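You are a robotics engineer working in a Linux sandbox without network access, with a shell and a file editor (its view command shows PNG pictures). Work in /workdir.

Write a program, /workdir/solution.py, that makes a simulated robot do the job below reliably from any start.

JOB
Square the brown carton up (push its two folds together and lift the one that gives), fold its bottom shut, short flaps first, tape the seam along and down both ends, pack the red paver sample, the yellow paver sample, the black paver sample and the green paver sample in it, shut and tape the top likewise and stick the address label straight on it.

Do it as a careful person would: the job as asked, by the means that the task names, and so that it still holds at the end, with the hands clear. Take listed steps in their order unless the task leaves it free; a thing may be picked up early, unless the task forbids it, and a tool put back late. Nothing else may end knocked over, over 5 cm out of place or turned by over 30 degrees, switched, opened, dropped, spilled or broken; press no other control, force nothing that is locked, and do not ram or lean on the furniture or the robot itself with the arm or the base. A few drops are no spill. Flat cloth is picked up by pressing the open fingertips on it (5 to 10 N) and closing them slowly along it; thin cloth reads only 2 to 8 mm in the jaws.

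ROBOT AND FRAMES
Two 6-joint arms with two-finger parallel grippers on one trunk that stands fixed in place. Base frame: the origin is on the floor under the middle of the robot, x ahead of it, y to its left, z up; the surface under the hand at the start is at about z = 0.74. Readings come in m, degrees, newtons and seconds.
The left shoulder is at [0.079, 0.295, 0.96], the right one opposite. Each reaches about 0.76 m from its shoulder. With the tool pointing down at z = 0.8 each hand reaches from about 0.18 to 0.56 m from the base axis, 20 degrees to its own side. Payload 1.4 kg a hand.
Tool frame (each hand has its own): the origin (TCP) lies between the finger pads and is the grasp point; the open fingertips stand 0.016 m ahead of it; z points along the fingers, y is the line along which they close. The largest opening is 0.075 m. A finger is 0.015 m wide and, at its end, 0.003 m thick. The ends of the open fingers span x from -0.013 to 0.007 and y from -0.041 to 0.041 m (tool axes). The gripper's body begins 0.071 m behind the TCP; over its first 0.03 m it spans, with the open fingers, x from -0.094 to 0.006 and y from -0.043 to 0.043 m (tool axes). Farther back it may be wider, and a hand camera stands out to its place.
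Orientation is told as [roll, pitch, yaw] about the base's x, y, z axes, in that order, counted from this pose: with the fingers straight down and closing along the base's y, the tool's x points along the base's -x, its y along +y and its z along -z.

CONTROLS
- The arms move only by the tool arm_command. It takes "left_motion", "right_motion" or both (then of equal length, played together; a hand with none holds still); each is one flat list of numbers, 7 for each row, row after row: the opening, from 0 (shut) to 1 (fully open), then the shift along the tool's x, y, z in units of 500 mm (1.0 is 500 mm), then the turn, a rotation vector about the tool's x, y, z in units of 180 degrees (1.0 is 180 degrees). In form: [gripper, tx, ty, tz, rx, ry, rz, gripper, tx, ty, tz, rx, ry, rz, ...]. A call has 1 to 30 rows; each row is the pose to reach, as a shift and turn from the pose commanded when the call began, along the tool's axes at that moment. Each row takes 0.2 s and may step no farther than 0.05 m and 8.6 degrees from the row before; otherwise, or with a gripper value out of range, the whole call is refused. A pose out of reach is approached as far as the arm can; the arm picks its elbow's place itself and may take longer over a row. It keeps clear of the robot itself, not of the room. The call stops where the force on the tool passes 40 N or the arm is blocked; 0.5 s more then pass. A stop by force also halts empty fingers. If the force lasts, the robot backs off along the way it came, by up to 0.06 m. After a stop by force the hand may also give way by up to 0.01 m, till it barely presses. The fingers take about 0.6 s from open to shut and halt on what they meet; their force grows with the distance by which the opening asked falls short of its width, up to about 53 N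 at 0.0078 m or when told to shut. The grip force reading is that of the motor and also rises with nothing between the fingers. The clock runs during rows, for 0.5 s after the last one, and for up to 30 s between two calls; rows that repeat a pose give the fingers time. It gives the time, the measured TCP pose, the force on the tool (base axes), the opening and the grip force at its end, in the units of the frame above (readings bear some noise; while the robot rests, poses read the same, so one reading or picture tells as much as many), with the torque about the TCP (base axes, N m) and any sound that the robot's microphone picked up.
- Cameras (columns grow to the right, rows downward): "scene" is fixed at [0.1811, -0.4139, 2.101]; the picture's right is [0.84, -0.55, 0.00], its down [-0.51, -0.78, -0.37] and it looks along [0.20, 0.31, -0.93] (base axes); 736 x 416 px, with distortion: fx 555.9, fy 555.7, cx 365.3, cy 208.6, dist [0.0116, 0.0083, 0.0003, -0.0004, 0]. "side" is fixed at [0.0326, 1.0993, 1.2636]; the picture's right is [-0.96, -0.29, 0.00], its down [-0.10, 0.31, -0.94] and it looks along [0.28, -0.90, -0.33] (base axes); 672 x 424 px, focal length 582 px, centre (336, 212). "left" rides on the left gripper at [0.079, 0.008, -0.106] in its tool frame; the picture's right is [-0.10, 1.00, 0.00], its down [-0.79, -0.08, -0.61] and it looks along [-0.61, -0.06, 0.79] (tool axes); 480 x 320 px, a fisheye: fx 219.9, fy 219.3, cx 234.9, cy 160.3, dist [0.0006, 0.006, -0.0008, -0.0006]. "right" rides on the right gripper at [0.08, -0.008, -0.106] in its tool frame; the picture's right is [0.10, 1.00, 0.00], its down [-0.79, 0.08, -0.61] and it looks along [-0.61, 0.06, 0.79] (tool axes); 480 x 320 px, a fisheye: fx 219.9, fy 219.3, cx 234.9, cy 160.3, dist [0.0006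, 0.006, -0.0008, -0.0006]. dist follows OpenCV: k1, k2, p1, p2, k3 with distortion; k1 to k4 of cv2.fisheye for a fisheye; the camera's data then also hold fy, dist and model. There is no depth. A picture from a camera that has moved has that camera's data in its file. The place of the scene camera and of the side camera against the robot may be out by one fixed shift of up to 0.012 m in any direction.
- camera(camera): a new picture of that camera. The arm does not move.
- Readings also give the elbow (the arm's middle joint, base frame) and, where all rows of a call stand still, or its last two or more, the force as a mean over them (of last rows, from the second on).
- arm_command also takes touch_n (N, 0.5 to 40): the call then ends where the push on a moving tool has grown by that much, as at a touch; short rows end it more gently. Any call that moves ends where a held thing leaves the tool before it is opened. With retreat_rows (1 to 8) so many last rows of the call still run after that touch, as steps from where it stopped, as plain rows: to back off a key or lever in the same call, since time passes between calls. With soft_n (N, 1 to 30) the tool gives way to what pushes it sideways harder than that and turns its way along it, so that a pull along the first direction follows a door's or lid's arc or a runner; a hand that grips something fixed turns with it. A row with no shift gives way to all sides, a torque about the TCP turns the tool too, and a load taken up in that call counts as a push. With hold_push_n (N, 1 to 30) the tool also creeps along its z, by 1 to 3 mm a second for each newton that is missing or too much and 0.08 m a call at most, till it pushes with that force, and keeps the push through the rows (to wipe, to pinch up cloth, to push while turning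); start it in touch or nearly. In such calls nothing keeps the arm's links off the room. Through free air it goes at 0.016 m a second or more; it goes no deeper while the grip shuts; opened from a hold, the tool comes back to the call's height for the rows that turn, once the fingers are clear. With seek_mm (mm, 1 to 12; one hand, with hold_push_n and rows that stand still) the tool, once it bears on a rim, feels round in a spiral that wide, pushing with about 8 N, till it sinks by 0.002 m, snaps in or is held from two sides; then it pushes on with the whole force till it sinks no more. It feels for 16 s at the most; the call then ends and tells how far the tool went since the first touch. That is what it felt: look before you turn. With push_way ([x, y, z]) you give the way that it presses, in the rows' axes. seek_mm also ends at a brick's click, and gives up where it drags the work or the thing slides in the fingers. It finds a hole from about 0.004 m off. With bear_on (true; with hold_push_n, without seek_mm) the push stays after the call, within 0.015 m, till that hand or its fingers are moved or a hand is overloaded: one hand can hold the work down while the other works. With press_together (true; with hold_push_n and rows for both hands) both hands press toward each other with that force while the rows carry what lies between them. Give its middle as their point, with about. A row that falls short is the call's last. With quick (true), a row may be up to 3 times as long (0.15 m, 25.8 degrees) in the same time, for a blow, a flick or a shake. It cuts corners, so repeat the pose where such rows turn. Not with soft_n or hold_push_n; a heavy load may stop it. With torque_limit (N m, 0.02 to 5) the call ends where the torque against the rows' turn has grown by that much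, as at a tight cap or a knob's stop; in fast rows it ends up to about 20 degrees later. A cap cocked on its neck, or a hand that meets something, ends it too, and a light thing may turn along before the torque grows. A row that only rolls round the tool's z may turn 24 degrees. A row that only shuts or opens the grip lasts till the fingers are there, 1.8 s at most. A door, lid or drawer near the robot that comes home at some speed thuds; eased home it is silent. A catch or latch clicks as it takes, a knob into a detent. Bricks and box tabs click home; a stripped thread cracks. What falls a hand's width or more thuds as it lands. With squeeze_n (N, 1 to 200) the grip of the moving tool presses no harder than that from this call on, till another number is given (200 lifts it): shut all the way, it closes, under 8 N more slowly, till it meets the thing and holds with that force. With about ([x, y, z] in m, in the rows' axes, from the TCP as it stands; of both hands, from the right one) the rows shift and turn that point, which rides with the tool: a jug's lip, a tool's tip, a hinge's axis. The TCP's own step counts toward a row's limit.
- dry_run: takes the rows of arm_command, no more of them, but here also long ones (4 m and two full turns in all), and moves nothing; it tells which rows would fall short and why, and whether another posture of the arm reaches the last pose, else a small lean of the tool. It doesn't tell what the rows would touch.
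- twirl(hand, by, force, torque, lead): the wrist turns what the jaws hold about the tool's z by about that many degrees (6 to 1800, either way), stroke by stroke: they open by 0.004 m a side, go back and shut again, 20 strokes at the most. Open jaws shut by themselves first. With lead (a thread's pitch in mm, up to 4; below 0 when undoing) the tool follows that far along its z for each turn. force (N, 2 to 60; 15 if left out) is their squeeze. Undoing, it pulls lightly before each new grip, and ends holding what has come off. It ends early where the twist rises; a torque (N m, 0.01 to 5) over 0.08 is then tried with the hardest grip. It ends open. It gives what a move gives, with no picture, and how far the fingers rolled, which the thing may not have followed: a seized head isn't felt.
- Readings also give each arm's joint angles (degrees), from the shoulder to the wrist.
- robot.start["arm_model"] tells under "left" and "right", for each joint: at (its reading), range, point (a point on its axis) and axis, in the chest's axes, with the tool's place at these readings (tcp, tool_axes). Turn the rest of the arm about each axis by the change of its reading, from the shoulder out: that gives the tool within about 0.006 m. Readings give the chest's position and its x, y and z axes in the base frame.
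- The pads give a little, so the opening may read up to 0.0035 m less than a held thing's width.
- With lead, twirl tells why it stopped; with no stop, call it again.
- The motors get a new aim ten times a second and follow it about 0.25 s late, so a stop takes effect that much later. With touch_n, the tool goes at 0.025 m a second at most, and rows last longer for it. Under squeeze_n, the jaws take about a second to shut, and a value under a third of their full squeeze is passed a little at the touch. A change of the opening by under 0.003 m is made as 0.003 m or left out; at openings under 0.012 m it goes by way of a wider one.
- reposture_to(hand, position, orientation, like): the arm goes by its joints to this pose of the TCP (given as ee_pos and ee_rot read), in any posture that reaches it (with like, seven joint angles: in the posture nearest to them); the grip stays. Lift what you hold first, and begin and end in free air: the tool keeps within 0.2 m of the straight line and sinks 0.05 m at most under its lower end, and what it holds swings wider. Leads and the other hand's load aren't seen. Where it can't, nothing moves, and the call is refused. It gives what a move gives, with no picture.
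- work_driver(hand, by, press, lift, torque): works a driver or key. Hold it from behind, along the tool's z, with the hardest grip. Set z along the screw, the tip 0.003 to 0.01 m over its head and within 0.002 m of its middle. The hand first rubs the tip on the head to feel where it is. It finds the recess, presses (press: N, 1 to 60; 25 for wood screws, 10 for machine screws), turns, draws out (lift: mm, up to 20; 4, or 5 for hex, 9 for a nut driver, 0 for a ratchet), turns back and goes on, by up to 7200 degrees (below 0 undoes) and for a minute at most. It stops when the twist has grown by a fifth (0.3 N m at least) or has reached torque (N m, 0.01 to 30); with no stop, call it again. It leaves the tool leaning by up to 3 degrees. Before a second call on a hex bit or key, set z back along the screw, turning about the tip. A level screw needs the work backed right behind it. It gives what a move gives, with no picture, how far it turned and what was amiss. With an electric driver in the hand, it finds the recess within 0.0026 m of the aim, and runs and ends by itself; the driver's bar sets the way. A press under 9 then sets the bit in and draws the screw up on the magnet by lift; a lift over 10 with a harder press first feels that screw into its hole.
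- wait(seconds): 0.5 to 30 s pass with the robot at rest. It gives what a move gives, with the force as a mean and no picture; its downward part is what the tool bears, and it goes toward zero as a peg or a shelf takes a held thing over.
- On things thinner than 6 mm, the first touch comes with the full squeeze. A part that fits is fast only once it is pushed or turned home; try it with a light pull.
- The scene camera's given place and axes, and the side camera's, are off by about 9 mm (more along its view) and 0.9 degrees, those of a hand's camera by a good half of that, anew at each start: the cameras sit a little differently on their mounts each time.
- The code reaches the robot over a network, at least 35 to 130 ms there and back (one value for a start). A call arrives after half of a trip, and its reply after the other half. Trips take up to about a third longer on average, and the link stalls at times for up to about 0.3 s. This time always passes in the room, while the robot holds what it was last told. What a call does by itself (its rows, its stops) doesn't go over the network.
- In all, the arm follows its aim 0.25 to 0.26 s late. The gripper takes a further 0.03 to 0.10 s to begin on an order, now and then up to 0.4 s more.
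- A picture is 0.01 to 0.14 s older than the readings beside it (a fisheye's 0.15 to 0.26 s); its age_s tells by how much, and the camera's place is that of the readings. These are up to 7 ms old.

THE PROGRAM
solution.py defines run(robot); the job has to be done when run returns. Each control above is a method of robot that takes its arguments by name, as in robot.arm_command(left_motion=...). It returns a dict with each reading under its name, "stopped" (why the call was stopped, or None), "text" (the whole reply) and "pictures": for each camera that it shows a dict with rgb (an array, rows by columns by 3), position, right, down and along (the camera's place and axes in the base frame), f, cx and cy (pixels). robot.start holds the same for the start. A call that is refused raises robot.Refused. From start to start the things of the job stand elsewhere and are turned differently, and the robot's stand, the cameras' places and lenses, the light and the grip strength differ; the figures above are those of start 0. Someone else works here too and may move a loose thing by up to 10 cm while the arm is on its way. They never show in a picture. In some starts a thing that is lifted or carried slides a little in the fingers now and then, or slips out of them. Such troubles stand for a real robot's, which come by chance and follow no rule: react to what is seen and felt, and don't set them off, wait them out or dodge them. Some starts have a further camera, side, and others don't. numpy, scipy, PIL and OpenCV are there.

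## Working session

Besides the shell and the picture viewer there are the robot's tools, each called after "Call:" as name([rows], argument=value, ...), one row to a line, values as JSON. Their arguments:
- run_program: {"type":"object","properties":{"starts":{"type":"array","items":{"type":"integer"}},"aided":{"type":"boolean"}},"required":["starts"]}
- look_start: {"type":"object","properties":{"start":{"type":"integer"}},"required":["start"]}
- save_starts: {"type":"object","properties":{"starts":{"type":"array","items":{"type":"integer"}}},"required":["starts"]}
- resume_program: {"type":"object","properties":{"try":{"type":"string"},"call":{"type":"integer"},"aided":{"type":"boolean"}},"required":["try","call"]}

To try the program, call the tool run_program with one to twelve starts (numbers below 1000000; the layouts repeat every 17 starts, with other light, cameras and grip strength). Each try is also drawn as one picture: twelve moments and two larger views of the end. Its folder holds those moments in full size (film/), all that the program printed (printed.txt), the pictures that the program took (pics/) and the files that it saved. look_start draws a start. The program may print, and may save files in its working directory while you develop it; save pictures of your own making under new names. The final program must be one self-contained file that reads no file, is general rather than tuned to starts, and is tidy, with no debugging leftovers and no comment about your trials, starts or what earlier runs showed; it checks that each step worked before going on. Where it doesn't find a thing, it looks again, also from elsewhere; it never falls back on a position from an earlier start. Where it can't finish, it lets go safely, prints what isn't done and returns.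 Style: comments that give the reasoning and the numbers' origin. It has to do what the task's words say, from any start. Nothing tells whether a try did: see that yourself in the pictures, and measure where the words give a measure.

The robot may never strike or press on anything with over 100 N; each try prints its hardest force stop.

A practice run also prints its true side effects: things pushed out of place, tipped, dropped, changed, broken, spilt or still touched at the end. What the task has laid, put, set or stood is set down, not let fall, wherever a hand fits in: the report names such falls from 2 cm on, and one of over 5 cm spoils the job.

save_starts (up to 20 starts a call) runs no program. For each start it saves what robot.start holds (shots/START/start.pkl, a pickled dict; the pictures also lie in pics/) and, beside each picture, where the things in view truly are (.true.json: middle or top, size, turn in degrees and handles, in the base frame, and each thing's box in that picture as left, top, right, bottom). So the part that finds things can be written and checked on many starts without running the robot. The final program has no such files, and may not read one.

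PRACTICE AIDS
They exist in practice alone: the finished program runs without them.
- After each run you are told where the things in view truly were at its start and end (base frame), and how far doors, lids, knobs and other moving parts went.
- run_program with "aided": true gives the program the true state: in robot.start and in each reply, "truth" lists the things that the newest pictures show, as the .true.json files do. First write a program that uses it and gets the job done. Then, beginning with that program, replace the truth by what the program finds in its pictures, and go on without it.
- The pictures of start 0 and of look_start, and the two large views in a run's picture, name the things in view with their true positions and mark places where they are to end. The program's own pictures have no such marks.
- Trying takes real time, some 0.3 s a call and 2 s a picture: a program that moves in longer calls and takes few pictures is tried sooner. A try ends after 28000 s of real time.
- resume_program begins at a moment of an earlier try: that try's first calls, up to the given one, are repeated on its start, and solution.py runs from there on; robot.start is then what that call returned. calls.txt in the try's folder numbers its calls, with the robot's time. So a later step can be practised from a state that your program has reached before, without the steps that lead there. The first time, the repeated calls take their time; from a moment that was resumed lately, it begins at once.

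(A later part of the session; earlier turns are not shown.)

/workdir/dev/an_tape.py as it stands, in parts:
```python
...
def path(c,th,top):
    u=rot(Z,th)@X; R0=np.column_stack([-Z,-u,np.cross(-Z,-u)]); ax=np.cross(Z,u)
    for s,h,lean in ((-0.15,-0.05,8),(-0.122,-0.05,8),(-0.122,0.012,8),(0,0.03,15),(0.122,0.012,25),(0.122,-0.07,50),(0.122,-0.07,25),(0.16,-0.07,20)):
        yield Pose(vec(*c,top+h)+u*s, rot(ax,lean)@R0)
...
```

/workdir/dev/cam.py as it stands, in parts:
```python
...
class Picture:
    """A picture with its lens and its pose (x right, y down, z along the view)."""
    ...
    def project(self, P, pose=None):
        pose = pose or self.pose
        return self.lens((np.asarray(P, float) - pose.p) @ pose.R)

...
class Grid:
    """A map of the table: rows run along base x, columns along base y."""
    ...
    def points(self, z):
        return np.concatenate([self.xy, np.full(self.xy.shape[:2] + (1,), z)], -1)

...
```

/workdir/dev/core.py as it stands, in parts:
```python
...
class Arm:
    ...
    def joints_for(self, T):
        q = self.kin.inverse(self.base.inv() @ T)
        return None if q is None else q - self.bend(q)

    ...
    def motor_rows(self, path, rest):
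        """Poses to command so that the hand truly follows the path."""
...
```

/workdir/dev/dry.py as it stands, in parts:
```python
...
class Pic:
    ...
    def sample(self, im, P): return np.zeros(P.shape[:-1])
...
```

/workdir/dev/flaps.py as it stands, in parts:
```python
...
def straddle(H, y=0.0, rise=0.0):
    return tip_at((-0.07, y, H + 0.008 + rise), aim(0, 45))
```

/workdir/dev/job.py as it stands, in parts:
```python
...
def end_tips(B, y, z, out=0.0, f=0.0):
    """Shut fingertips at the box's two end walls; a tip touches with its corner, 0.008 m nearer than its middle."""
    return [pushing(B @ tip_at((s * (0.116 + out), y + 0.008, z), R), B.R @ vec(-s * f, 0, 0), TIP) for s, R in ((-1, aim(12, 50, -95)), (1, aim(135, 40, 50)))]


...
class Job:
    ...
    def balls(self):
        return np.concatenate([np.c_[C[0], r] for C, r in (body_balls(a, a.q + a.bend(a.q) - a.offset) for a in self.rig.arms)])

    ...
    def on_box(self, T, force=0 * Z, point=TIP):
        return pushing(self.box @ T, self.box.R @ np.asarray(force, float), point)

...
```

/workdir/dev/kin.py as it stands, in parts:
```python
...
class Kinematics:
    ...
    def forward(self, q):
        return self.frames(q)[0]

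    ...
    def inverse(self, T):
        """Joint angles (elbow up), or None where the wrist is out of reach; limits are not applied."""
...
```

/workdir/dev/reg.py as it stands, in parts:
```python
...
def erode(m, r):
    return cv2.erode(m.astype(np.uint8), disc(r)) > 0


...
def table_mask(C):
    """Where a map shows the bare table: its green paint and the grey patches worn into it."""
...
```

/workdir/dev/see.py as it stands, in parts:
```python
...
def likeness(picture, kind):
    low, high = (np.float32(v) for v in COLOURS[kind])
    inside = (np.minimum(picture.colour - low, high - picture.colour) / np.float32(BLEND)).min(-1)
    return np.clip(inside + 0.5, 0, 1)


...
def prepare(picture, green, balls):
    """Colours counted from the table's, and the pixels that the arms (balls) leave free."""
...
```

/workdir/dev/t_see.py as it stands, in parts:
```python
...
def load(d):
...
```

View /workdir/v/a.png

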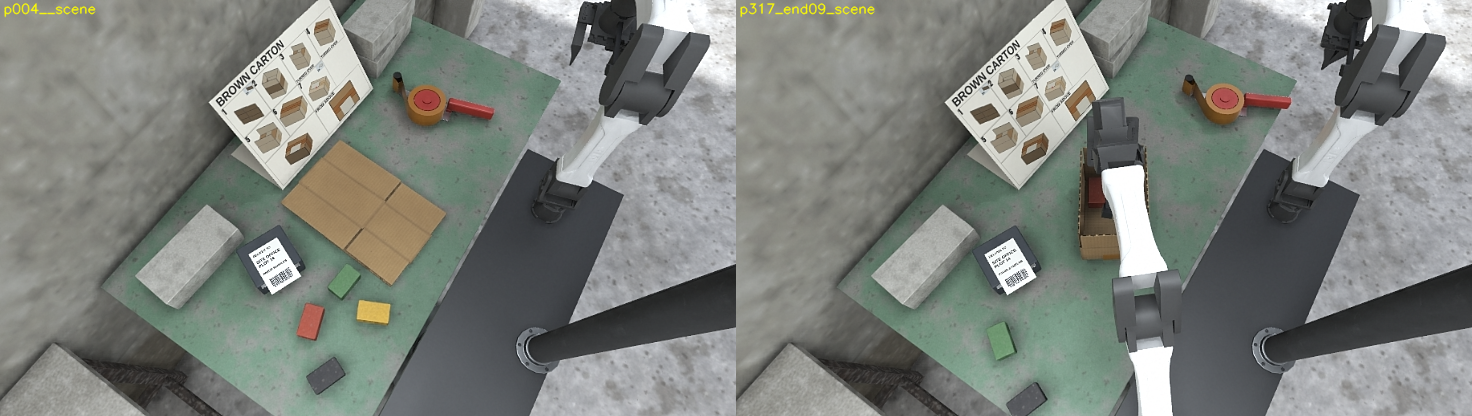

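```bash
cd /workdir; cat dev/dbg.py | head -80; sed -n 1,12p runs/083_start105/log.txt | cut -c1-170; ls dev
```

```text
"""Development helpers: logging, picture saving, checkpoints."""
import pickle, time, os, traceback
import cv2, numpy as np
np.set_printoptions(precision=3, suppress=True, linewidth=200)
S = dict(n=0, t=0.0, truth=None, t0=time.time(), npic=0, tag='')
def say(*a):
    with open('log.txt', 'a') as f: print(f"[{S['n']}|{S['t']:.0f}]", *a, file=f)
class Spy:
    def __init__(self, robot):
        self._r = robot; self.start = robot.start; self.Refused = robot.Refused; S['truth'] = robot.start.get('truth')
    def __getattr__(self, name):
        def f(**kw):
            r = getattr(self._r, name)(**kw); S['n'] += 1
            S['t'] = r.get('time_s', S['t']); S['truth'] = r.get('truth', S['truth']); S['last'] = r
            odd = [f'{k}: {v}' for k, v in r.items() if k not in ('text', 'truth', 'pictures', 'time_s', 'taken') and not any(w in k for w in ('mean force', 'stops so far', 'stopped in', '_ee_', '_ft_', '_grip_w', '_grasp_f', 'joint', 'elbow', 'chest')) and v]
            if odd: say('ODD', name, odd)
            with open('trace.txt', 'a') as g: print(S['n'], name, {k: v for k, v in kw.items() if 'motion' not in k}, r['text'].replace('\n', '; '), file=g)
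            for c, p in r.get('pictures', {}).items():
                n = f"p{S['n']:03d}_{S['tag']}_{c}"
                cv2.imwrite(n + '.png', p['rgb'][..., ::-1])
                pickle.dump(({k: v for k, v in p.items() if k != 'rgb'}, S['truth']), open(n + '.pk', 'wb'))
            return r
        return f
def snap(rig, tag, *cams):
    S['tag'] = tag
    out = [rig.look(c) for c in cams or ('scene', 'side')]
    S['tag'] = ''
    return out
def thing(name):
    t = [t for t in S['truth'] or [] if t['name'] == name]
    return t[0] if t else None
def angles():
    return ' '.join(f"{''.join(w[0] for w in t['name'].split()[2:])if 'back b' not in t['name'] else 'Kbf'}={t['now']:.0f}".replace('btf', 'Ktf') for t in sorted(S['truth'] or [], key=lambda t: t['name'][-8:]) if 'now' in t)
def carton():
    t = thing('brown carton'); i = thing('brown carton inside')
    return f"carton {t and (t['centre'], t['yaw'], t['tilt'])} in {i and (i.get('top', i.get('centre')), i['yaw'])} | {angles()}"
def state(a):
    return f"{a.side[0]} at{a.at} err{((a.at.p - a.goal.p) * 1000).round(1)} {a.at.gap(a.goal)[1]:.1f}d F{a.force.round(0)} w{a.width * 1000:.1f}"
def checkpoint(name, obj):
    rig = obj if hasattr(obj, 'robot') else obj.rig
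    r, rig.robot = rig.robot, None
    pickle.dump((S['n'], obj), open(f'ck_{name}.pkl', 'wb')); rig.robot = r
    say('checkpoint', name, 'call', S['n'], 'real', round(time.time() - S['t0']))
def restore(run, name, robot):
    S['n'], obj = pickle.load(open(f'/workdir/runs/{run}/ck_{name}.pkl', 'rb'))
    rig = obj if hasattr(obj, 'robot') else obj.rig
    rig.robot = robot; S['obj'] = obj
    return obj
def guarded(f):
    def run(robot):
        try: f(Spy(robot))
        except Exception:
            say(traceback.format_exc()[-900:]); print(traceback.format_exc()[-200:])
            if 'obj' in S: checkpoint('crash', S['obj'])
        say('end real', round(time.time() - S['t0']))
    return run
def cam_pose(arm, eye, target, free=lambda T: True):
    """A reachable hand pose whose camera sits at eye and sees target in the upper middle of its picture."""
    from kin import Pose, unit, rot, X, Z
    best = None
    z = unit(np.asarray(target) - eye)
    x0 = unit(np.cross(z, Z + 0.01 * X))
    for a in range(0, 360, 10):
        x = rot(z, a) @ x0
        for tilt in (10, 20):
            C = Pose(eye, np.column_stack([x, np.cross(z, x), z])).turned(x, -tilt)
            T = C @ arm.mount.inv()
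            if arm.margin(T) > 2 and free(T):
                s = min(arm.margin(T), 10) - abs(arm.joints_for(T)[5]) * 0.02
                if best is None or s > best[0]: best = s, T

def torques(a):
    """Joint deflection (deg) and joint torque from the reported wrench."""
    q = a.kin.inverse(a.cmd)
    return (a.q - q), a.kin.jacobian(a.q).T @ np.r_[a.force, a.torque]

def wall():
    t = [t['now'] if 'back wall' not in t['name'] else 180 - t['now'] for t in S['truth'] if 'wall' in t['name'] and 'now' in t]
    c = thing('brown carton')
[0|0] === STEP 0 look the table over
[32|48]   SEE label True (0.529 0.137 -24) ('err', array([-3, -1]), 0, 'tilt', 0) share 0.92
[32|48]   SEE carton True (0.375 -0.114 -6) None share 0.99
[32|48]   SEE gun True (0.578 -0.514 14) ('err', array([-5,  0]), 0, 'tilt', 0) share 0.96
[32|48]   SEE red True (0.395 0.194 107) ('err', array([-2,  0]), -1, 'tilt', 0) share 0.93
[32|48]   SEE yellow True (0.282 0.098 25) ('err', array([-3, -1]), 1, 'tilt', 0) share 0.95
[32|48]   SEE black True (0.602 -0.827 0) ('err', array([ 219, -901]), -84, 'tilt', 0) share 0.97
[32|48]   SEE green True (0.380 0.073 84) ('err', array([-3, -1]), 0, 'tilt', 0) share 0.94
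[33|67] checkpoint 01 call 33 real 143
[33|67] === STEP 1 make room
[35|77] take:343 l e[ 0 -2  3] F[-1  1  0] w68.0  
[37|77]   SEE green True (0.381 0.070 83) ('err', array([-2, -4]), -1, 'tilt', 0) share 0.89
__pycache__
an_base.py
an_body.py
an_c.py
an_cal2.py
an_col.py
an_f.py
an_flap.py
an_g.py
an_guard.py
an_guard2.py
an_gun.py
an_j.py
an_k.py
an_kp.py
an_lay.py
an_lay2.py
an_m.py
an_m2.py
an_o.py
an_ortho.py
an_p.py
an_r.py
an_tab.py
an_tape.py
an_tape2.py
an_turn.py
an_turn2.py
an_turn3.py
an_x.py
calib.py
calposes.py
cam.py
core.py
d_black.py
d_black2.py
d_brace.py
d_fix.py
d_fork.py
d_fork2.py
d_gun.py
d_gun2.py
d_gun3.py
d_near.py
d_pack.py
d_plat.py
d_pop.py
d_pop2.py
d_pop3.py
d_push.py
d_push2.py
d_push3.py
d_room.py
d_scan.py
d_scan2.py
d_slide.py
d_steady.py
d_steady2.py
d_steady3.py
d_steady4.py
dbg.py
design.py
dry.py
dryall.sh
e1.py
ed.py
fake.py
flaps.py
harness.py
job.py
job_v0.py
job_v1.py
job_v2.py
job_v3.py
job_v4.py
job_v5.py
job_v6.py
kin.py
lay_draw.py
layouts.pkl
lib0.py
mont.py
plan.py
rec.py
reg.py
replay.py
s2.py
s3.py
s4.py
s5.py
s6.py
s7.py
s8.py
search.py
see.py
see_v1.py
shape.py
show.py
t_see.py
t_top.py
x_stand.py
xh.py
```

```bash
cd /workdir/dev; cat > d_black3.py <<'E'
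import sys, pickle
from job import *
run = sys.argv[1]
j = pickle.load(open(f'../runs/{run}/ck_01.pkl','rb'))[1]
d, truth = pickle.load(open(f'../runs/{run}/p004__scene.pk','rb')); d['rgb'] = cv2.imread(f'../runs/{run}/p004__scene.png')[..., ::-1]
p = Picture(d); p.pose = j.rig.scene_pose
prepare(p, j.green['scene'], j.balls())
print([ (t['centre'], t['yaw']) for t in truth if 'paver' in t['name']], j.edge, j.wall)
ims = [cv2.cvtColor((likeness(p, k) * 255).astype(np.uint8), cv2.COLOR_GRAY2BGR) for k in ('black', 'table')]
cv2.imwrite('../v/a.png', np.hstack(ims))
for t in truth:
    if 'paver' in t['name']:
        uv = p.project(np.array(t['centre'])+[0,0,0.017]).astype(int); print(uv, p.colour[uv[1]-4:uv[1]+5, uv[0]-4:uv[0]+5].mean((0,1)))
E
python d_black3.py 083_start105
```

```text
[([0.397, 0.194, 0.757], -162.0), ([0.285, 0.099, 0.757], -66.0), ([0.301, 0.272, 0.757], 157.0), ([0.383, 0.074, 0.757], 174.0)] 0.16800000000000004 0.6440000000000005
[308 319] [-0.00889408 -0.3875892   0.81398386]
[371 310] [0.2835613  0.08463594 0.89885384]
[324 374] [-0.2665683  -0.17078774  0.02645231]
[342 279] [0.0238387  0.13078825 0.06397206]
```

View /workdir/v/a.png

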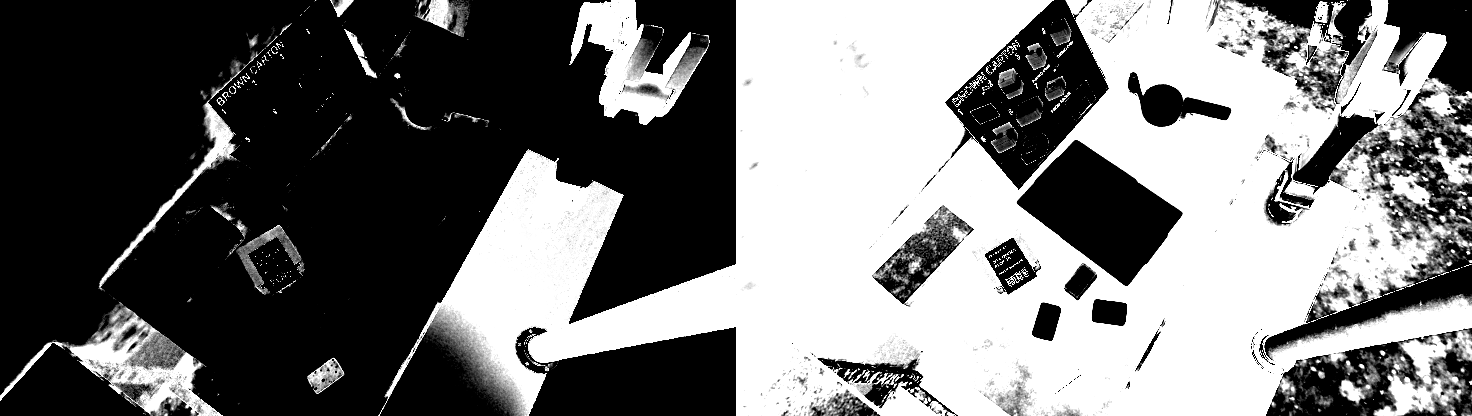

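```bash
cd /workdir/dev; cat > t_first.py <<'E'
"""Survey perception on the first scene picture of all runs."""
import sys, pickle, glob, os
from job import *
import job
np.set_printoptions(precision=2, suppress=True, linewidth=200)
def cases():
    seen = set()
    for f in sorted(glob.glob('../runs/*/ck_01.pkl'), reverse=True):
        run = f.split('/')[-2]; s = run.split('start')[1]
        if s in seen or not os.path.exists(f'../runs/{run}/p004__scene.pk'): continue
        try: j = pickle.load(open(f, 'rb'))[1]; j.green['scene']; balls = j.balls()
        except Exception as e: continue
        d, truth = pickle.load(open(f'../runs/{run}/p004__scene.pk','rb')); d['rgb'] = cv2.imread(f'../runs/{run}/p004__scene.png')[..., ::-1]
        if not truth: continue
        seen.add(s)
        p = Picture(d); p.pose = j.rig.scene_pose
        a = j.rig.arms
        for x in a: x.q = PARK
        yield run, j, prepare(p, j.green['scene'], j.balls()), truth
if __name__ == '__main__':
    rows = []
    for run, j, p, truth in cases():
        cols = []
        for t in truth:
            if 'paver' in t['name']:
                uv = p.project(np.array(t['centre'])+[0,0,0.017]).astype(int)
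                if uv[1] < 412: cols.append((np.median(p.colour[uv[1]-4:uv[1]+5, uv[0]-4:uv[0]+5], (0,1)), t['centre']))
        b = [c for c in cols if c[0][1] < 0 and c[0][2] < 0.3]
        g = Grid(0.003, (j.edge + 0.02, j.edge + 0.35), (-0.7, 0.35)); C = p.sample(p.colour, g.points(TABLE)); ok = erode(table_mask(C + np.float32(j.green['scene'])), 1)
        worn = ok & (C[..., 1] < -0.09)
        print(run, b and (b[0][0], np.array(b[0][1][:2])), 'worn', worn.sum(), np.percentile(C[worn][:, 0], [1, 10, 50]) if worn.any() else '')
E
python t_first.py | awk '{print}' | cut -c1-150
```

```text
083_start118 (array([-0.41, -0.17,  0.02], dtype=float32), array([0.42, 0.01])) worn 2682 [-0.09  0.03  0.11]
083_start117 (array([-0.39, -0.17,  0.02], dtype=float32), array([0.43, 0.  ])) worn 2798 [-0.12  0.01  0.1 ]
083_start115 (array([-0.42, -0.17,  0.04], dtype=float32), array([0.39, 0.11])) worn 2041 [-0.19 -0.09  0.07]
083_start113 (array([-0.44, -0.17,  0.04], dtype=float32), array([0.46, 0.24])) worn 1222 [-0.37 -0.02  0.08]
083_start112 (array([-0.48, -0.17,  0.02], dtype=float32), array([0.43, 0.09])) worn 2413 [-0.11 -0.03  0.08]
083_start109 (array([-0.49, -0.17,  0.02], dtype=float32), array([0.41, 0.09])) worn 2081 [-0.35  0.01  0.12]
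083_start108 (array([-0.37, -0.17,  0.03], dtype=float32), array([0.4 , 0.24])) worn 2511 [-0.19 -0.03  0.07]
083_start107 (array([-0.46, -0.17,  0.03], dtype=float32), array([0.34, 0.2 ])) worn 5151 [-0.16 -0.02  0.09]
083_start105 (array([-0.27, -0.17,  0.03], dtype=float32), array([0.3 , 0.27])) worn 4134 [-0.33 -0.08  0.11]
083_start104 (array([-0.48, -0.17,  0.03], dtype=float32), array([ 0.61, -0.03])) worn 1817 [-0.33 -0.05  0.04]
083_start103 (array([-0.41, -0.17,  0.02], dtype=float32), array([0.43, 0.18])) worn 2118 [-0.34 -0.04  0.09]
083_start102 (array([-0.4 , -0.16,  0.04], dtype=float32), array([0.49, 0.12])) worn 1662 [-0.31 -0.07  0.03]
082_start99 (array([-0.5 , -0.17,  0.03], dtype=float32), array([ 0.68, -0.06])) worn 1990 [-0.34 -0.1   0.06]
082_start98 (array([-0.41, -0.17,  0.02], dtype=float32), array([0.39, 0.11])) worn 2496 [-0.16 -0.08  0.07]
082_start95 (array([-0.42, -0.17,  0.03], dtype=float32), array([0.43, 0.09])) worn 2361 [-0.13 -0.02  0.05]
082_start92 (array([-0.46, -0.17,  0.02], dtype=float32), array([0.41, 0.09])) worn 2572 [-0.11  0.03  0.1 ]
082_start90 (array([-0.44, -0.16,  0.05], dtype=float32), array([0.34, 0.2 ])) worn 1770 [-0.22  0.    0.07]
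082_start89 (array([-0.38, -0.17,  0.03], dtype=float32), array([0.41, 0.12])) worn 2119 [-0.11  0.02  0.09]
082_start88 (array([-0.4 , -0.17,  0.04], dtype=float32), array([0.3 , 0.27])) worn 3815 [-0.05  0.03  0.1 ]
082_start87 (array([-0.46, -0.17,  0.04], dtype=float32), array([ 0.61, -0.03])) worn 2597 [-0.11  0.01  0.08]
082_start86 (array([-0.42, -0.17,  0.03], dtype=float32), array([0.43, 0.18])) worn 1739 [-0.37 -0.08  0.1 ]
082_start85 (array([-0.49, -0.17,  0.02], dtype=float32), array([0.49, 0.12])) worn 1587 [-0.36 -0.08  0.08]
082_start101 (array([-0.44, -0.15,  0.02], dtype=float32), array([0.42, 0.01])) worn 2171 [-0.14  0.05  0.12]
082_start100 (array([-0.42, -0.17,  0.03], dtype=float32), array([0.43, 0.  ])) worn 2978 [-0.09  0.03  0.11]
077_start84 (array([-0.43, -0.16,  0.03], dtype=float32), array([0.42, 0.01])) worn 2009 [-0.11  0.01  0.09]
077_start83 (array([-0.41, -0.16,  0.01], dtype=float32), array([0.43, 0.  ])) worn 2419 [-0.19 -0.01  0.1 ]
077_start82 (array([-0.5 , -0.18,  0.03], dtype=float32), array([ 0.68, -0.06])) worn 1704 [-0.15 -0.    0.1 ]
077_start81 (array([-0.38, -0.17,  0.04], dtype=float32), array([0.39, 0.11])) worn 1882 [-0.07  0.01  0.1 ]
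077_start78 (array([-0.38, -0.17,  0.02], dtype=float32), array([0.43, 0.09])) worn 1734 [-0.08  0.    0.09]
077_start76 (array([-0.45, -0.17,  0.02], dtype=float32), array([0.5, 0.1])) worn 1358 [-0.25 -0.05  0.05]
077_start74 (array([-0.42, -0.16,  0.03], dtype=float32), array([0.4 , 0.24])) worn 1475 [-0.21 -0.11  0.02]
077_start73 (array([-0.44, -0.17,  0.03], dtype=float32), array([0.34, 0.2 ])) worn 1555 [-0.29 -0.02  0.07]
077_start71 (array([-0.36, -0.16,  0.  ], dtype=float32), array([0.3 , 0.27])) worn 2986 [-0.03  0.04  0.12]
077_start70 (array([-0.48, -0.17,  0.04], dtype=float32), array([ 0.61, -0.03])) worn 2041 [-0.18 -0.01  0.11]
077_start69 (array([-0.39, -0.16,  0.03], dtype=float32), array([0.43, 0.18])) worn 1537 [-0.26 -0.13  0.06]
077_start68 (array([-0.43, -0.17,  0.02], dtype=float32), array([0.49, 0.12])) worn 1214 [-0.36 -0.09 -0.  ]
075_start67 (array([-0.37, -0.17,  0.02], dtype=float32), array([0.42, 0.01])) worn 2097 [-0.06  0.05  0.13]
075_start66 (array([-0.42, -0.16,  0.03], dtype=float32), array([0.43, 0.  ])) worn 2217 [-0.17 -0.04  0.08]
075_start64 (array([-0.45, -0.17,  0.02], dtype=float32), array([0.39, 0.11])) worn 1465 [-0.05  0.01  0.11]
075_start62 (array([-0.4 , -0.16,  0.03], dtype=float32), array([0.46, 0.24])) worn 1125 [-0.33 -0.01  0.07]
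075_start60 (array([-0.4 , -0.17,  0.03], dtype=float32), array([0.42, 0.2 ])) worn 1133 [-0.42 -0.12 -0.04]
075_start58 (array([-0.45, -0.17,  0.03], dtype=float32), array([0.41, 0.09])) worn 2243 [-0.34 -0.03  0.07]
075_start57 (array([-0.45, -0.17,  0.06], dtype=float32), array([0.4 , 0.24])) worn 1591 [-0.11 -0.02  0.06]
075_start56 (array([-0.46, -0.16,  0.03], dtype=float32), array([0.34, 0.2 ])) worn 3258 [-0.3  -0.    0.12]
075_start54 (array([-0.29, -0.17,  0.03], dtype=float32), array([0.3 , 0.27])) worn 3610 [-0.3   0.02  0.1 ]
075_start53 (array([-0.45, -0.17,  0.04], dtype=float32), array([ 0.61, -0.03])) worn 2091 [-0.16  0.01  0.09]
075_start52 (array([-0.41, -0.16,  0.02], dtype=float32), array([0.43, 0.18])) worn 1859 [-0.3  -0.01  0.06]
075_start51 (array([-0.44, -0.17,  0.03], dtype=float32), array([0.49, 0.12])) worn 2473 [-0.11 -0.    0.1 ]
062_start50 (array([-0.46, -0.15,  0.02], dtype=float32), array([0.42, 0.01])) worn 1968 [-0.08  0.03  0.09]
062_start49 (array([-0.41, -0.16,  0.02], dtype=float32), array([0.43, 0.  ])) worn 3196 [-0.13 -0.02  0.09]
062_start48 (array([-0.48, -0.16,  0.03], dtype=float32), array([ 0.68, -0.06])) worn 1643 [-0.3  -0.13 -0.  ]
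062_start46 (array([-0.48, -0.17,  0.02], dtype=float32), array([0.48, 0.11])) worn 929 [-0.39 -0.07  0.07]
062_start44 (array([-0.48, -0.17,  0.03], dtype=float32), array([0.43, 0.09])) worn 1013 [-0.13 -0.05  0.05]
062_start42 (array([-0.39, -0.17,  0.03], dtype=float32), array([0.5, 0.1])) worn 2166 [-0.32 -0.04  0.04]
062_start40 (array([-0.46, -0.17,  0.04], dtype=float32), array([0.4 , 0.24])) worn 2073 [-0.13 -0.03  0.05]
062_start38 (array([-0.42, -0.17,  0.03], dtype=float32), array([0.41, 0.12])) worn 1006 [-0.35 -0.07  0.06]
062_start37 (array([-0.36, -0.17,  0.03], dtype=float32), array([0.3 , 0.27])) worn 2403 [-0.08  0.03  0.09]
062_start36 (array([-0.45, -0.17,  0.03], dtype=float32), array([ 0.61, -0.03])) worn 1310 [-0.13 -0.01  0.07]
062_start35 (array([-0.41, -0.17,  0.03], dtype=float32), array([0.43, 0.18])) worn 2027 [-0.35 -0.05  0.1 ]
062_start34 (array([-0.38, -0.16,  0.03], dtype=float32), array([0.49, 0.12])) worn 1837 [-0.25  0.01  0.07]
```

```bash
cd /workdir; grep -n "blocked" runs/083_start108/trace.txt runs/083_start112/trace.txt | sed 's/_ft_torque[^;]*;//g; s/_grasp_force[^;]*;//g' | cut -c1-1300; sed -n 210p runs/083_start108/trace.txt | sed 's/_ft_torque[^;]*;//g; s/_grasp_force[^;]*;//g'| cut -c1-700; python dev/show.py 083_start112 "STEP 6" 60
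```

```text
runs/083_start108/trace.txt:211:211 arm_command {} time_s: 439.2; left_ee_pos: [0.3349, -0.0686, 0.9117]; left_ee_rot: [-41.2, 4.3, 55.1]; left_ft_force: [-0.2, 1.0, -0.7]; left left_grip_width: 0.0; left left_joint angles: [50.6, 11.9, 0.0, 122.7, 4.6, 97.1, 104.6]; left_elbow: [0.1068, 0.2429, 1.218]; right_ee_pos: [0.4911, -0.2596, 0.9138]; right_ee_rot: [45.5, -29.2, 19.3]; right_ft_force: [0.6, 0.5, 0.7]; right right_grip_width: 0.0; right right_joint angles: [-9.7, 47.5, 0.0, 62.5, 74.4, 37.9, -43.7]; right_elbow: [0.2721, -0.3359, 1.138]; left joints allow a turn about the tool's z of: [230.0, -10.0]; right joints allow a turn about the tool's z of: [170.0, -70.0]; chest position: [-0.0, -0.0, 0.9599]; chest axes: [[1.0, 0.0, 0.0], [0.0, 1.0, 0.0], [0.0, 0.0, 1.0]]; stops so far: 1; stopped in row 11 (left hand): the arm was blocked; the commanded pose is now the measured one
runs/083_start112/trace.txt:174:174 arm_command {} time_s: 348.0; left_ee_pos: [0.3635, -0.0605, 0.9281]; left_ee_rot: [-2.7, -43.2, -53.5]; left_ft_force: [-1.8, 1.8, 2.6]; left left_grip_width: 0.0498; left left_joint angles: [48.0, 17.7, 0.0, 104.0, 15.4, 83.5, -4.1]; left_elbow: [0.1272, 0.2251, 1.211]; right_ee_pos: [0.3633, -0.2586, 0.9561]; right_ee_rot: [0.0, -56.1, 60.2]; right_ft_force: [0.2, 0.3, 0.3]; right right_grip_width: 0.0; right right_joint angles: [-13.0, -8.4, 0.0, 127.7, 37.4, 37.3, -61.6]; right_elbow: [0.042, -0.2958, 1.221]; left joints allow a turn about the tool's z of: [110.0, -120.0]; right joints allow a turn about the tool's z of: [190.0, -50.0]; chest position: [0.0, -0.0002, 0.9599]; chest axes: [[1.0, 0.0, 0.0001], [0.0, 1.0, -0.0001], [-0.0001, 0.0001, 1.0]]; stops so far: 1; stopped in row 7 (left hand): the arm was blocked (hand on something outside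); the commanded pose is now the measured one
210 arm_command {} time_s: 435.9; left_ee_pos: [0.3381, -0.071, 0.8574]; left_ee_rot: [-43.6, 4.6, 55.3]; left_ft_force: [-6.6, 8.7, 0.7]; left left_grip_width: 0.0; left left_joint angles: [50.7, 20.1, 0.0, 129.1, -12.5, 97.7, 104.8]; left_elbow: [0.13, 0.2139, 1.2081]; right_ee_pos: [0.4924, -0.2586, 0.8398]; right_ee_rot: [45.2, -29.9, 19.4]; right_ft_force: [8.5, -7.2, -2.4]; right right_grip_width: 0.0; right right_joint angles: [-9.6, 51.5, 0.0, 72.4, 59.6, 37.7, -43.5]; right_elbow: [0.2841, -0.338, 1.1239]; left joints allow a turn about the tool's z of: [230.0, -10.0]; right joints allow a turn about the tool's z of: [170.0, -70.0]; chest position: [-0.0, -0.0, 0.9599]; chest axes: 
/workdir/runs/083_start112
[176|349] === STEP 6 tape the bottom
[178|357] take:343 r e[-1 -1 4] F[-3 1 0] w52.8
[181|358] SEE gun True (0.433 -0.639 25) err[2, -6]), 0, 'tilt', 0) share 0.97
[182|359] take:347 r e[-3 0 0] F[-5 2 0] w52.8
[183|360] take:348 r e[1 -1 6] F[-1 0 1] w52.8
[184|362] take:348 r e[4 -1 5] F[-4 1 0] w52.8
[185|364] take:350 r e[4 -2 2] F[-3 1 0] w52.8
[186|365] take:352 r e[1 -1 1] F[-2 1 1] w52.8
[187|366] take:352 r e[1 -1 1] F[-2 1 0] w52.8
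[188|368] take:353 r e[1 -1 1] F[1 0 1] w21.7
[189|370] take:358 r e[-2 1 -5] F[4 -2 -5] w21.7
[191|377] roll_right_half:878 r e[-1 2 -3] F[1 0 -4] w21.7
[193|377] FIT see_box:185 guess (.400 -.148 -57) got (.400 -.147 -57) [. 9.] share .98 true None ([.331, -.181, .864], -57.0, 90)
[194|379] roll_right_half:880 r e[1 1 -3] F[3 3 -2] w21.7
[195|380] roll_right_half:881 r e[1 0 -5] F[2 2 -3] w21.7
[196|382] roll_right_half:881 r e[1 0 -4] F[2 2 -4] w21.7
[197|385] ODD arm_command ['heard: rip']
[197|385] roll_right_half:882 r e[-22 -2 -17] F[3 2 -6] w21.7 rip
[198|387] roll_right_half:883 r e[1 0 -7] F[2 0 -5] w21.7
[199|388] roll_right_half:884 r e[0 0 -7] F[-1 -1 -6] w21.7
[200|389] roll_right_half:884 r e[0 0 -6] F[1 1 -5] w21.7
[201|395] roll_right_half:885 r e[-3 -16 -52] F[2 1 -4] w21.7
[202|398] ODD arm_command ['heard: snap']
[202|398] lay_strip:926 r e[-1 -1 -5] F[-2 -2 -8] w21.7 snap
[204|407] put:375 r e[-2 -3 2] F[-2 1 -4] w21.7
[205|408] put:376 r e[3 -4 3] F[0 0 -4] w21.7
[206|409] put:376 r e[-3 -1 1] F[-3 1 -5] w21.7
[207|412] put:377 r e[2 -1 4] F[-1 1 -2] w21.7
[208|413] put:378 r e[2 1 6] F[-3 1 1] w52.8
[209|415] put:379 r e[-1 1 -5] F[4 -2 -1] w52.8
[211|415] SEE gun True (0.437 -0.637 25) err[3, -5]), 0, 'tilt', 0) share 0.96
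[212|416] take:343 r e[3 -1 0] F[-1 -1 -2] w52.8
[214|416] SEE gun True (0.438 -0.636 25) err[3, -5]), 0, 'tilt', 0) share 0.96
[215|418] take:347 r e[1 1 3] F[-2 0 1] w52.8
[216|419] take:348 r e[-1 -1 3] F[0 -1 1] w52.8
[217|420] take:348 r e[2 0 4] F[-1 1 0] w52.8
[218|422] take:350 r e[0 1 4] F[-3 1 0] w52.8
[219|424] take:352 r e[-2 -1 3] F[-2 1 2] w52.8
[220|425] take:352 r e[3 0 4] F[1 -1 0] w52.8
[221|427] take:353 r e[2 1 4] F[1 -1 0] w21.7
[222|429] take:358 r e[-1 4 -5] F[4 -2 -6] w21.7
[224|436] roll_right_half:878 r e[-3 1 -4] F[1 2 -4] w21.7
[226|436] FIT see_box:185 guess (.400 -.147 -57) got (.321 -.063 -64) [. 9.] share .98 true (.318 -.056 -64) ([.248, -.086, .864], -64.0,
[227|440] roll_right_half:880 r e[0 -1 0] F[0 0 -4] w21.7
[228|443] ODD arm_command ['heard: rip']
[228|443] roll_right_half:882 r e[-3 -2 -5] F[5 -1 -5] w21.7 rip
[229|445] roll_right_half:883 r e[1 -1 -5] F[0 -2 -6] w21.7
[230|446] roll_right_half:884 r e[-1 -1 -5] F[1 -2 -7] w21.7
[231|448] roll_right_half:884 r e[0 0 -3] F[0 0 -5] w21.7
[232|453] roll_right_half:885 r e[58 -21 -41] F[15 2 -6] w21.7
[233|454] ODD arm_command ['right hand out of reach, approached as far as the arm can: row 1 (row 1: the arm would meet the other arm; short by 0.013 m and 2.0 degrees)']
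[233|454] lay_strip:926 r e[0 0 0] F[13 1 -5] w21.7 STOP right hand out of reach, approached as far as the arm can: row 1 (row 1: the arm would mee
[234|460] ODD arm_command ['heard: snap']
[235|464] put:375 r e[-2 -5 3] F[-2 0 -3] w21.7 snap
[237|466] put:376 r e[2 -1 2] F[0 0 -4] w21.7
[238|467] put:376 r e[-2 0 3] F[-6 2 -3] w21.7
[239|469] put:377 r e[3 1 7] F[-3 1 -2] w21.7
[240|471] put:378 r e[3 1 8] F[-2 0 2] w52.8
[241|472] put:379 r e[-1 3 -3] F[-2 0 -1] w52.8
[243|472] SEE gun True (0.435 -0.638 25) err[1, -5]), 0, 'tilt', 0) share 0.96
```

```bash
cd /workdir; python dev/show.py 083_start112 "STEP 5" 40 | tail -12; cd dev; cat > d_blk.py <<'E'
import pickle
from job import *
np.set_printoptions(precision=3, suppress=True, linewidth=200)
def lag(arm, T):
    arm.goal = T; arm.lead = arm.bias = np.zeros(6)
    M = arm.motor_rows([T], 0)[0]; q = arm.joints_for(T)
    return np.round(M.gap(arm.kin.forward(q)), 3), q, arm.kin.inverse(M) - q
j = pickle.load(open('../runs/083_start112/ck_06.pkl','rb'))[1]
print(lag(j.rig.left, j.on_box(straddle(j.H), -18 * Z)))
j = pickle.load(open('../runs/083_start109/ck_06.pkl','rb'))[1]
print(lag(j.rig.left, j.on_box(straddle(j.H), -18 * Z)))
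j = pickle.load(open('../runs/083_start108/ck_07.pkl','rb'))[1]
for z in (0.087, 0.158):
  for a, T in zip(j.rig.arms, end_tips(j.box, -0.017, z, 0, 8)): print(lag(a, T))
E
python d_blk.py; grep -h blocked ../runs/0[5-8]*/log.txt | grep STOP | cut -c1-150 | sed 's/stopped in//' | head -30
```

```text
[178|357] take:343 r e[-1 -1 4] F[-3 1 0] w52.8
[181|358] SEE gun True (0.433 -0.639 25) err[2, -6]), 0, 'tilt', 0) share 0.97
[182|359] take:347 r e[-3 0 0] F[-5 2 0] w52.8
[183|360] take:348 r e[1 -1 6] F[-1 0 1] w52.8
[184|362] take:348 r e[4 -1 5] F[-4 1 0] w52.8
[185|364] take:350 r e[4 -2 2] F[-3 1 0] w52.8
[186|365] take:352 r e[1 -1 1] F[-2 1 1] w52.8
[187|366] take:352 r e[1 -1 1] F[-2 1 0] w52.8
[188|368] take:353 r e[1 -1 1] F[1 0 1] w21.7
[189|370] take:358 r e[-2 1 -5] F[4 -2 -5] w21.7
[191|377] roll_right_half:878 r e[-1 2 -3] F[1 0 -4] w21.7
[193|377] FIT see_box:185 guess (.400 -.148 -57) got (.400 -.147 -57) [. 9.] share .98 true None ([.331, -.181, .864], -57.0, 90)
(array([ 0.13 , 25.265]), array([ 48.964,  18.604, 104.169,  15.013,  82.334,  -3.263]), array([ 0.   ,  5.961,  4.875, 14.405,  1.66 , -0.255]))
(array([ 0.137, 26.499]), array([ 50.465,  19.509, 102.183,  13.947,  85.641,  -6.981]), array([ 0.   ,  6.146,  5.01 , 15.326,  0.644,  0.131]))
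(array([ 0.059, 11.267]), array([ 50.716,  20.732, 129.016, -12.968,  97.149, 104.816]), array([-0.065, -0.66 , -2.075, -8.282,  0.43 ,  1.277]))
(array([ 0.043, 10.677]), array([ -9.896,  51.441,  71.923,  59.742,  37.619, -43.979]), array([ 2.146,  0.535,  1.242,  7.027, -3.794,  1.479]))
(array([ 0.053, 10.518]), array([ 50.54 ,  10.455, 122.402,   3.883,  97.039, 104.678]), array([-0.058, -0.25 , -1.737, -8.278,  0.416,  1.277]))
(array([ 0.041, 10.172]), array([ -9.881,  47.054,  63.242,  72.784,  37.618, -43.957]), array([ 2.146,  0.23 ,  1.001,  7.026, -3.797,  1.48 ]))
[321|424] find:142 r e[0 0 0] F[ 4  5 -4] w52.8 STOP  row 7 (right hand): the arm was blocked (forearm on something outside); the com 
[175|313] pop:502 l e[0 0 0] F[-1  4  3] w0.0 r e[0 0 0] F[ 1 -2  0] w0.0 STOP  row 10 (right hand): the arm was blocked (hand on something 
[100|169] pop:521 l e[0 0 0] F[0 2 3] w0.0 r e[0 0 0] F[ 0 -1  0] w0.0 STOP  row 10 (right hand): the arm was blocked; the commanded pose is
[121|200] pop:521 l e[0 0 0] F[0 3 3] w0.0 r e[0 0 0] F[ 2 -2  0] w0.0 STOP  row 11 (right hand): the arm was blocked; the commanded pose is
[142|230] pop:521 l e[0 0 0] F[-1  3  3] w0.0 r e[0 0 0] F[ 1 -2  0] w0.0 STOP  row 12 (right hand): the arm was blocked; the commanded pose
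[163|261] pop:521 l e[0 0 0] F[0 3 0] w0.0 r e[0 0 0] F[ 2 -3  0] w0.0 STOP  row 12 (right hand): the arm was blocked; the commanded pose is
[184|291] pop:521 l e[0 0 0] F[0 2 1] w0.0 r e[0 0 0] F[ 2 -2  0] w0.0 STOP  row 12 (right hand): the arm was blocked; the commanded pose is
[205|322] pop:521 l e[0 0 0] F[1 4 3] w0.0 r e[0 0 0] F[ 2 -3  0] w0.0 STOP  row 12 (right hand): the arm was blocked; the commanded pose is
[217|337] pop:521 l e[0 0 0] F[1 2 0] w0.0 r e[0 0 0] F[ 2 -2  0] w0.0 STOP  row 12 (right hand): the arm was blocked; the commanded pose is
[276|534] pack:832 l e[0 0 0] F[-6 -1  0] w44.6 STOP  row 5 (left hand): the arm was blocked; the commanded pose is now the measured  
[277|538] pack:833 l e[0 0 0] F[-6 -1  0] w44.6 STOP  row 14 (left hand): the arm was blocked (hand on something outside); the comman 
[230|478] pack:832 l e[0 0 0] F[-13   1  -3] w44.8 STOP  row 5 (left hand): the arm was blocked (hand on something outside); the command 
[231|481] pack:833 l e[0 0 0] F[-14   1  -2] w44.8 STOP  row 13 (left hand): the arm was blocked (hand on something outside); the comman 
[233|463] pack:832 l e[0 0 0] F[-9  1 -2] w44.8 STOP  row 5 (left hand): the arm was blocked; the commanded pose is now the measured  
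[234|466] pack:833 l e[0 0 0] F[-9  0 -2] w44.8 STOP  row 13 (left hand): the arm was blocked; the commanded pose is now the measured 
[273|532] pack:832 l e[0 0 0] F[-6 -1  3] w44.8 STOP  row 6 (left hand): the arm was blocked; the commanded pose is now the measured  
[274|536] pack:833 l e[0 0 0] F[-6 -2  2] w44.8 STOP  row 16 (left hand): the arm was blocked (hand on something outside); the comman 
[316|601] pack:831 l e[0 0 0] F[-1  0  1] w44.8 STOP  row 12 (left hand): the arm was blocked; the commanded pose is now the measured 
[317|606] pack:833 l e[0 0 0] F[-7 -2 -1] w44.8 STOP  row 21 (left hand): the arm was blocked (hand on something outside); the comman 
[128|233] pop:521 l e[0 0 0] F[0 3 2] w0.0 r e[0 0 0] F[ 2 -1 -1] w0.0 STOP  row 10 (right hand): the arm was blocked; the commanded pose is
[140|248] pop:521 l e[0 0 0] F[0 2 0] w0.0 r e[0 0 0] F[ 2 -2  0] w0.0 STOP  row 11 (right hand): the arm was blocked; the commanded pose is
[152|263] pop:521 l e[0 0 0] F[0 2 3] w0.0 r e[0 0 0] F[ 2 -3  0] w0.0 STOP  row 12 (right hand): the arm was blocked; the commanded pose is
[173|294] pop:521 l e[0 0 0] F[1 2 2] w0.0 r e[0 0 0] F[ 2 -2  0] w0.0 STOP  row 12 (right hand): the arm was blocked; the commanded pose is
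[185|310] pop:521 l e[0 0 0] F[0 3 2] w0.0 r e[0 0 0] F[ 1 -2  0] w0.0 STOP  row 12 (right hand): the arm was blocked; the commanded pose is
[206|340] pop:521 l e[0 0 0] F[0 3 2] w0.0 r e[0 0 0] F[ 2 -2  1] w0.0 STOP  row 12 (right hand): the arm was blocked; the commanded pose is
[227|371] pop:521 l e[0 0 0] F[0 4 3] w0.0 r e[0 0 0] F[ 2 -2 -1] w0.0 STOP  row 12 (right hand): the arm was blocked; the commanded pose is
[211|439] swing_over:972 l e[0 0 0] F[-1  0 -1] w0.0 r e[0 0 0] F[0 1 1] w0.0 STOP  row 11 (left hand): the arm was blocked; the commanded p
[174|348] fold_far_flap:849 l e[0 0 0] F[-2 -1  3] w49.8 r e[0 0 0] F[0 0 0] w0.0 STOP  row 7 (left hand): the arm was blocked (hand on some
```

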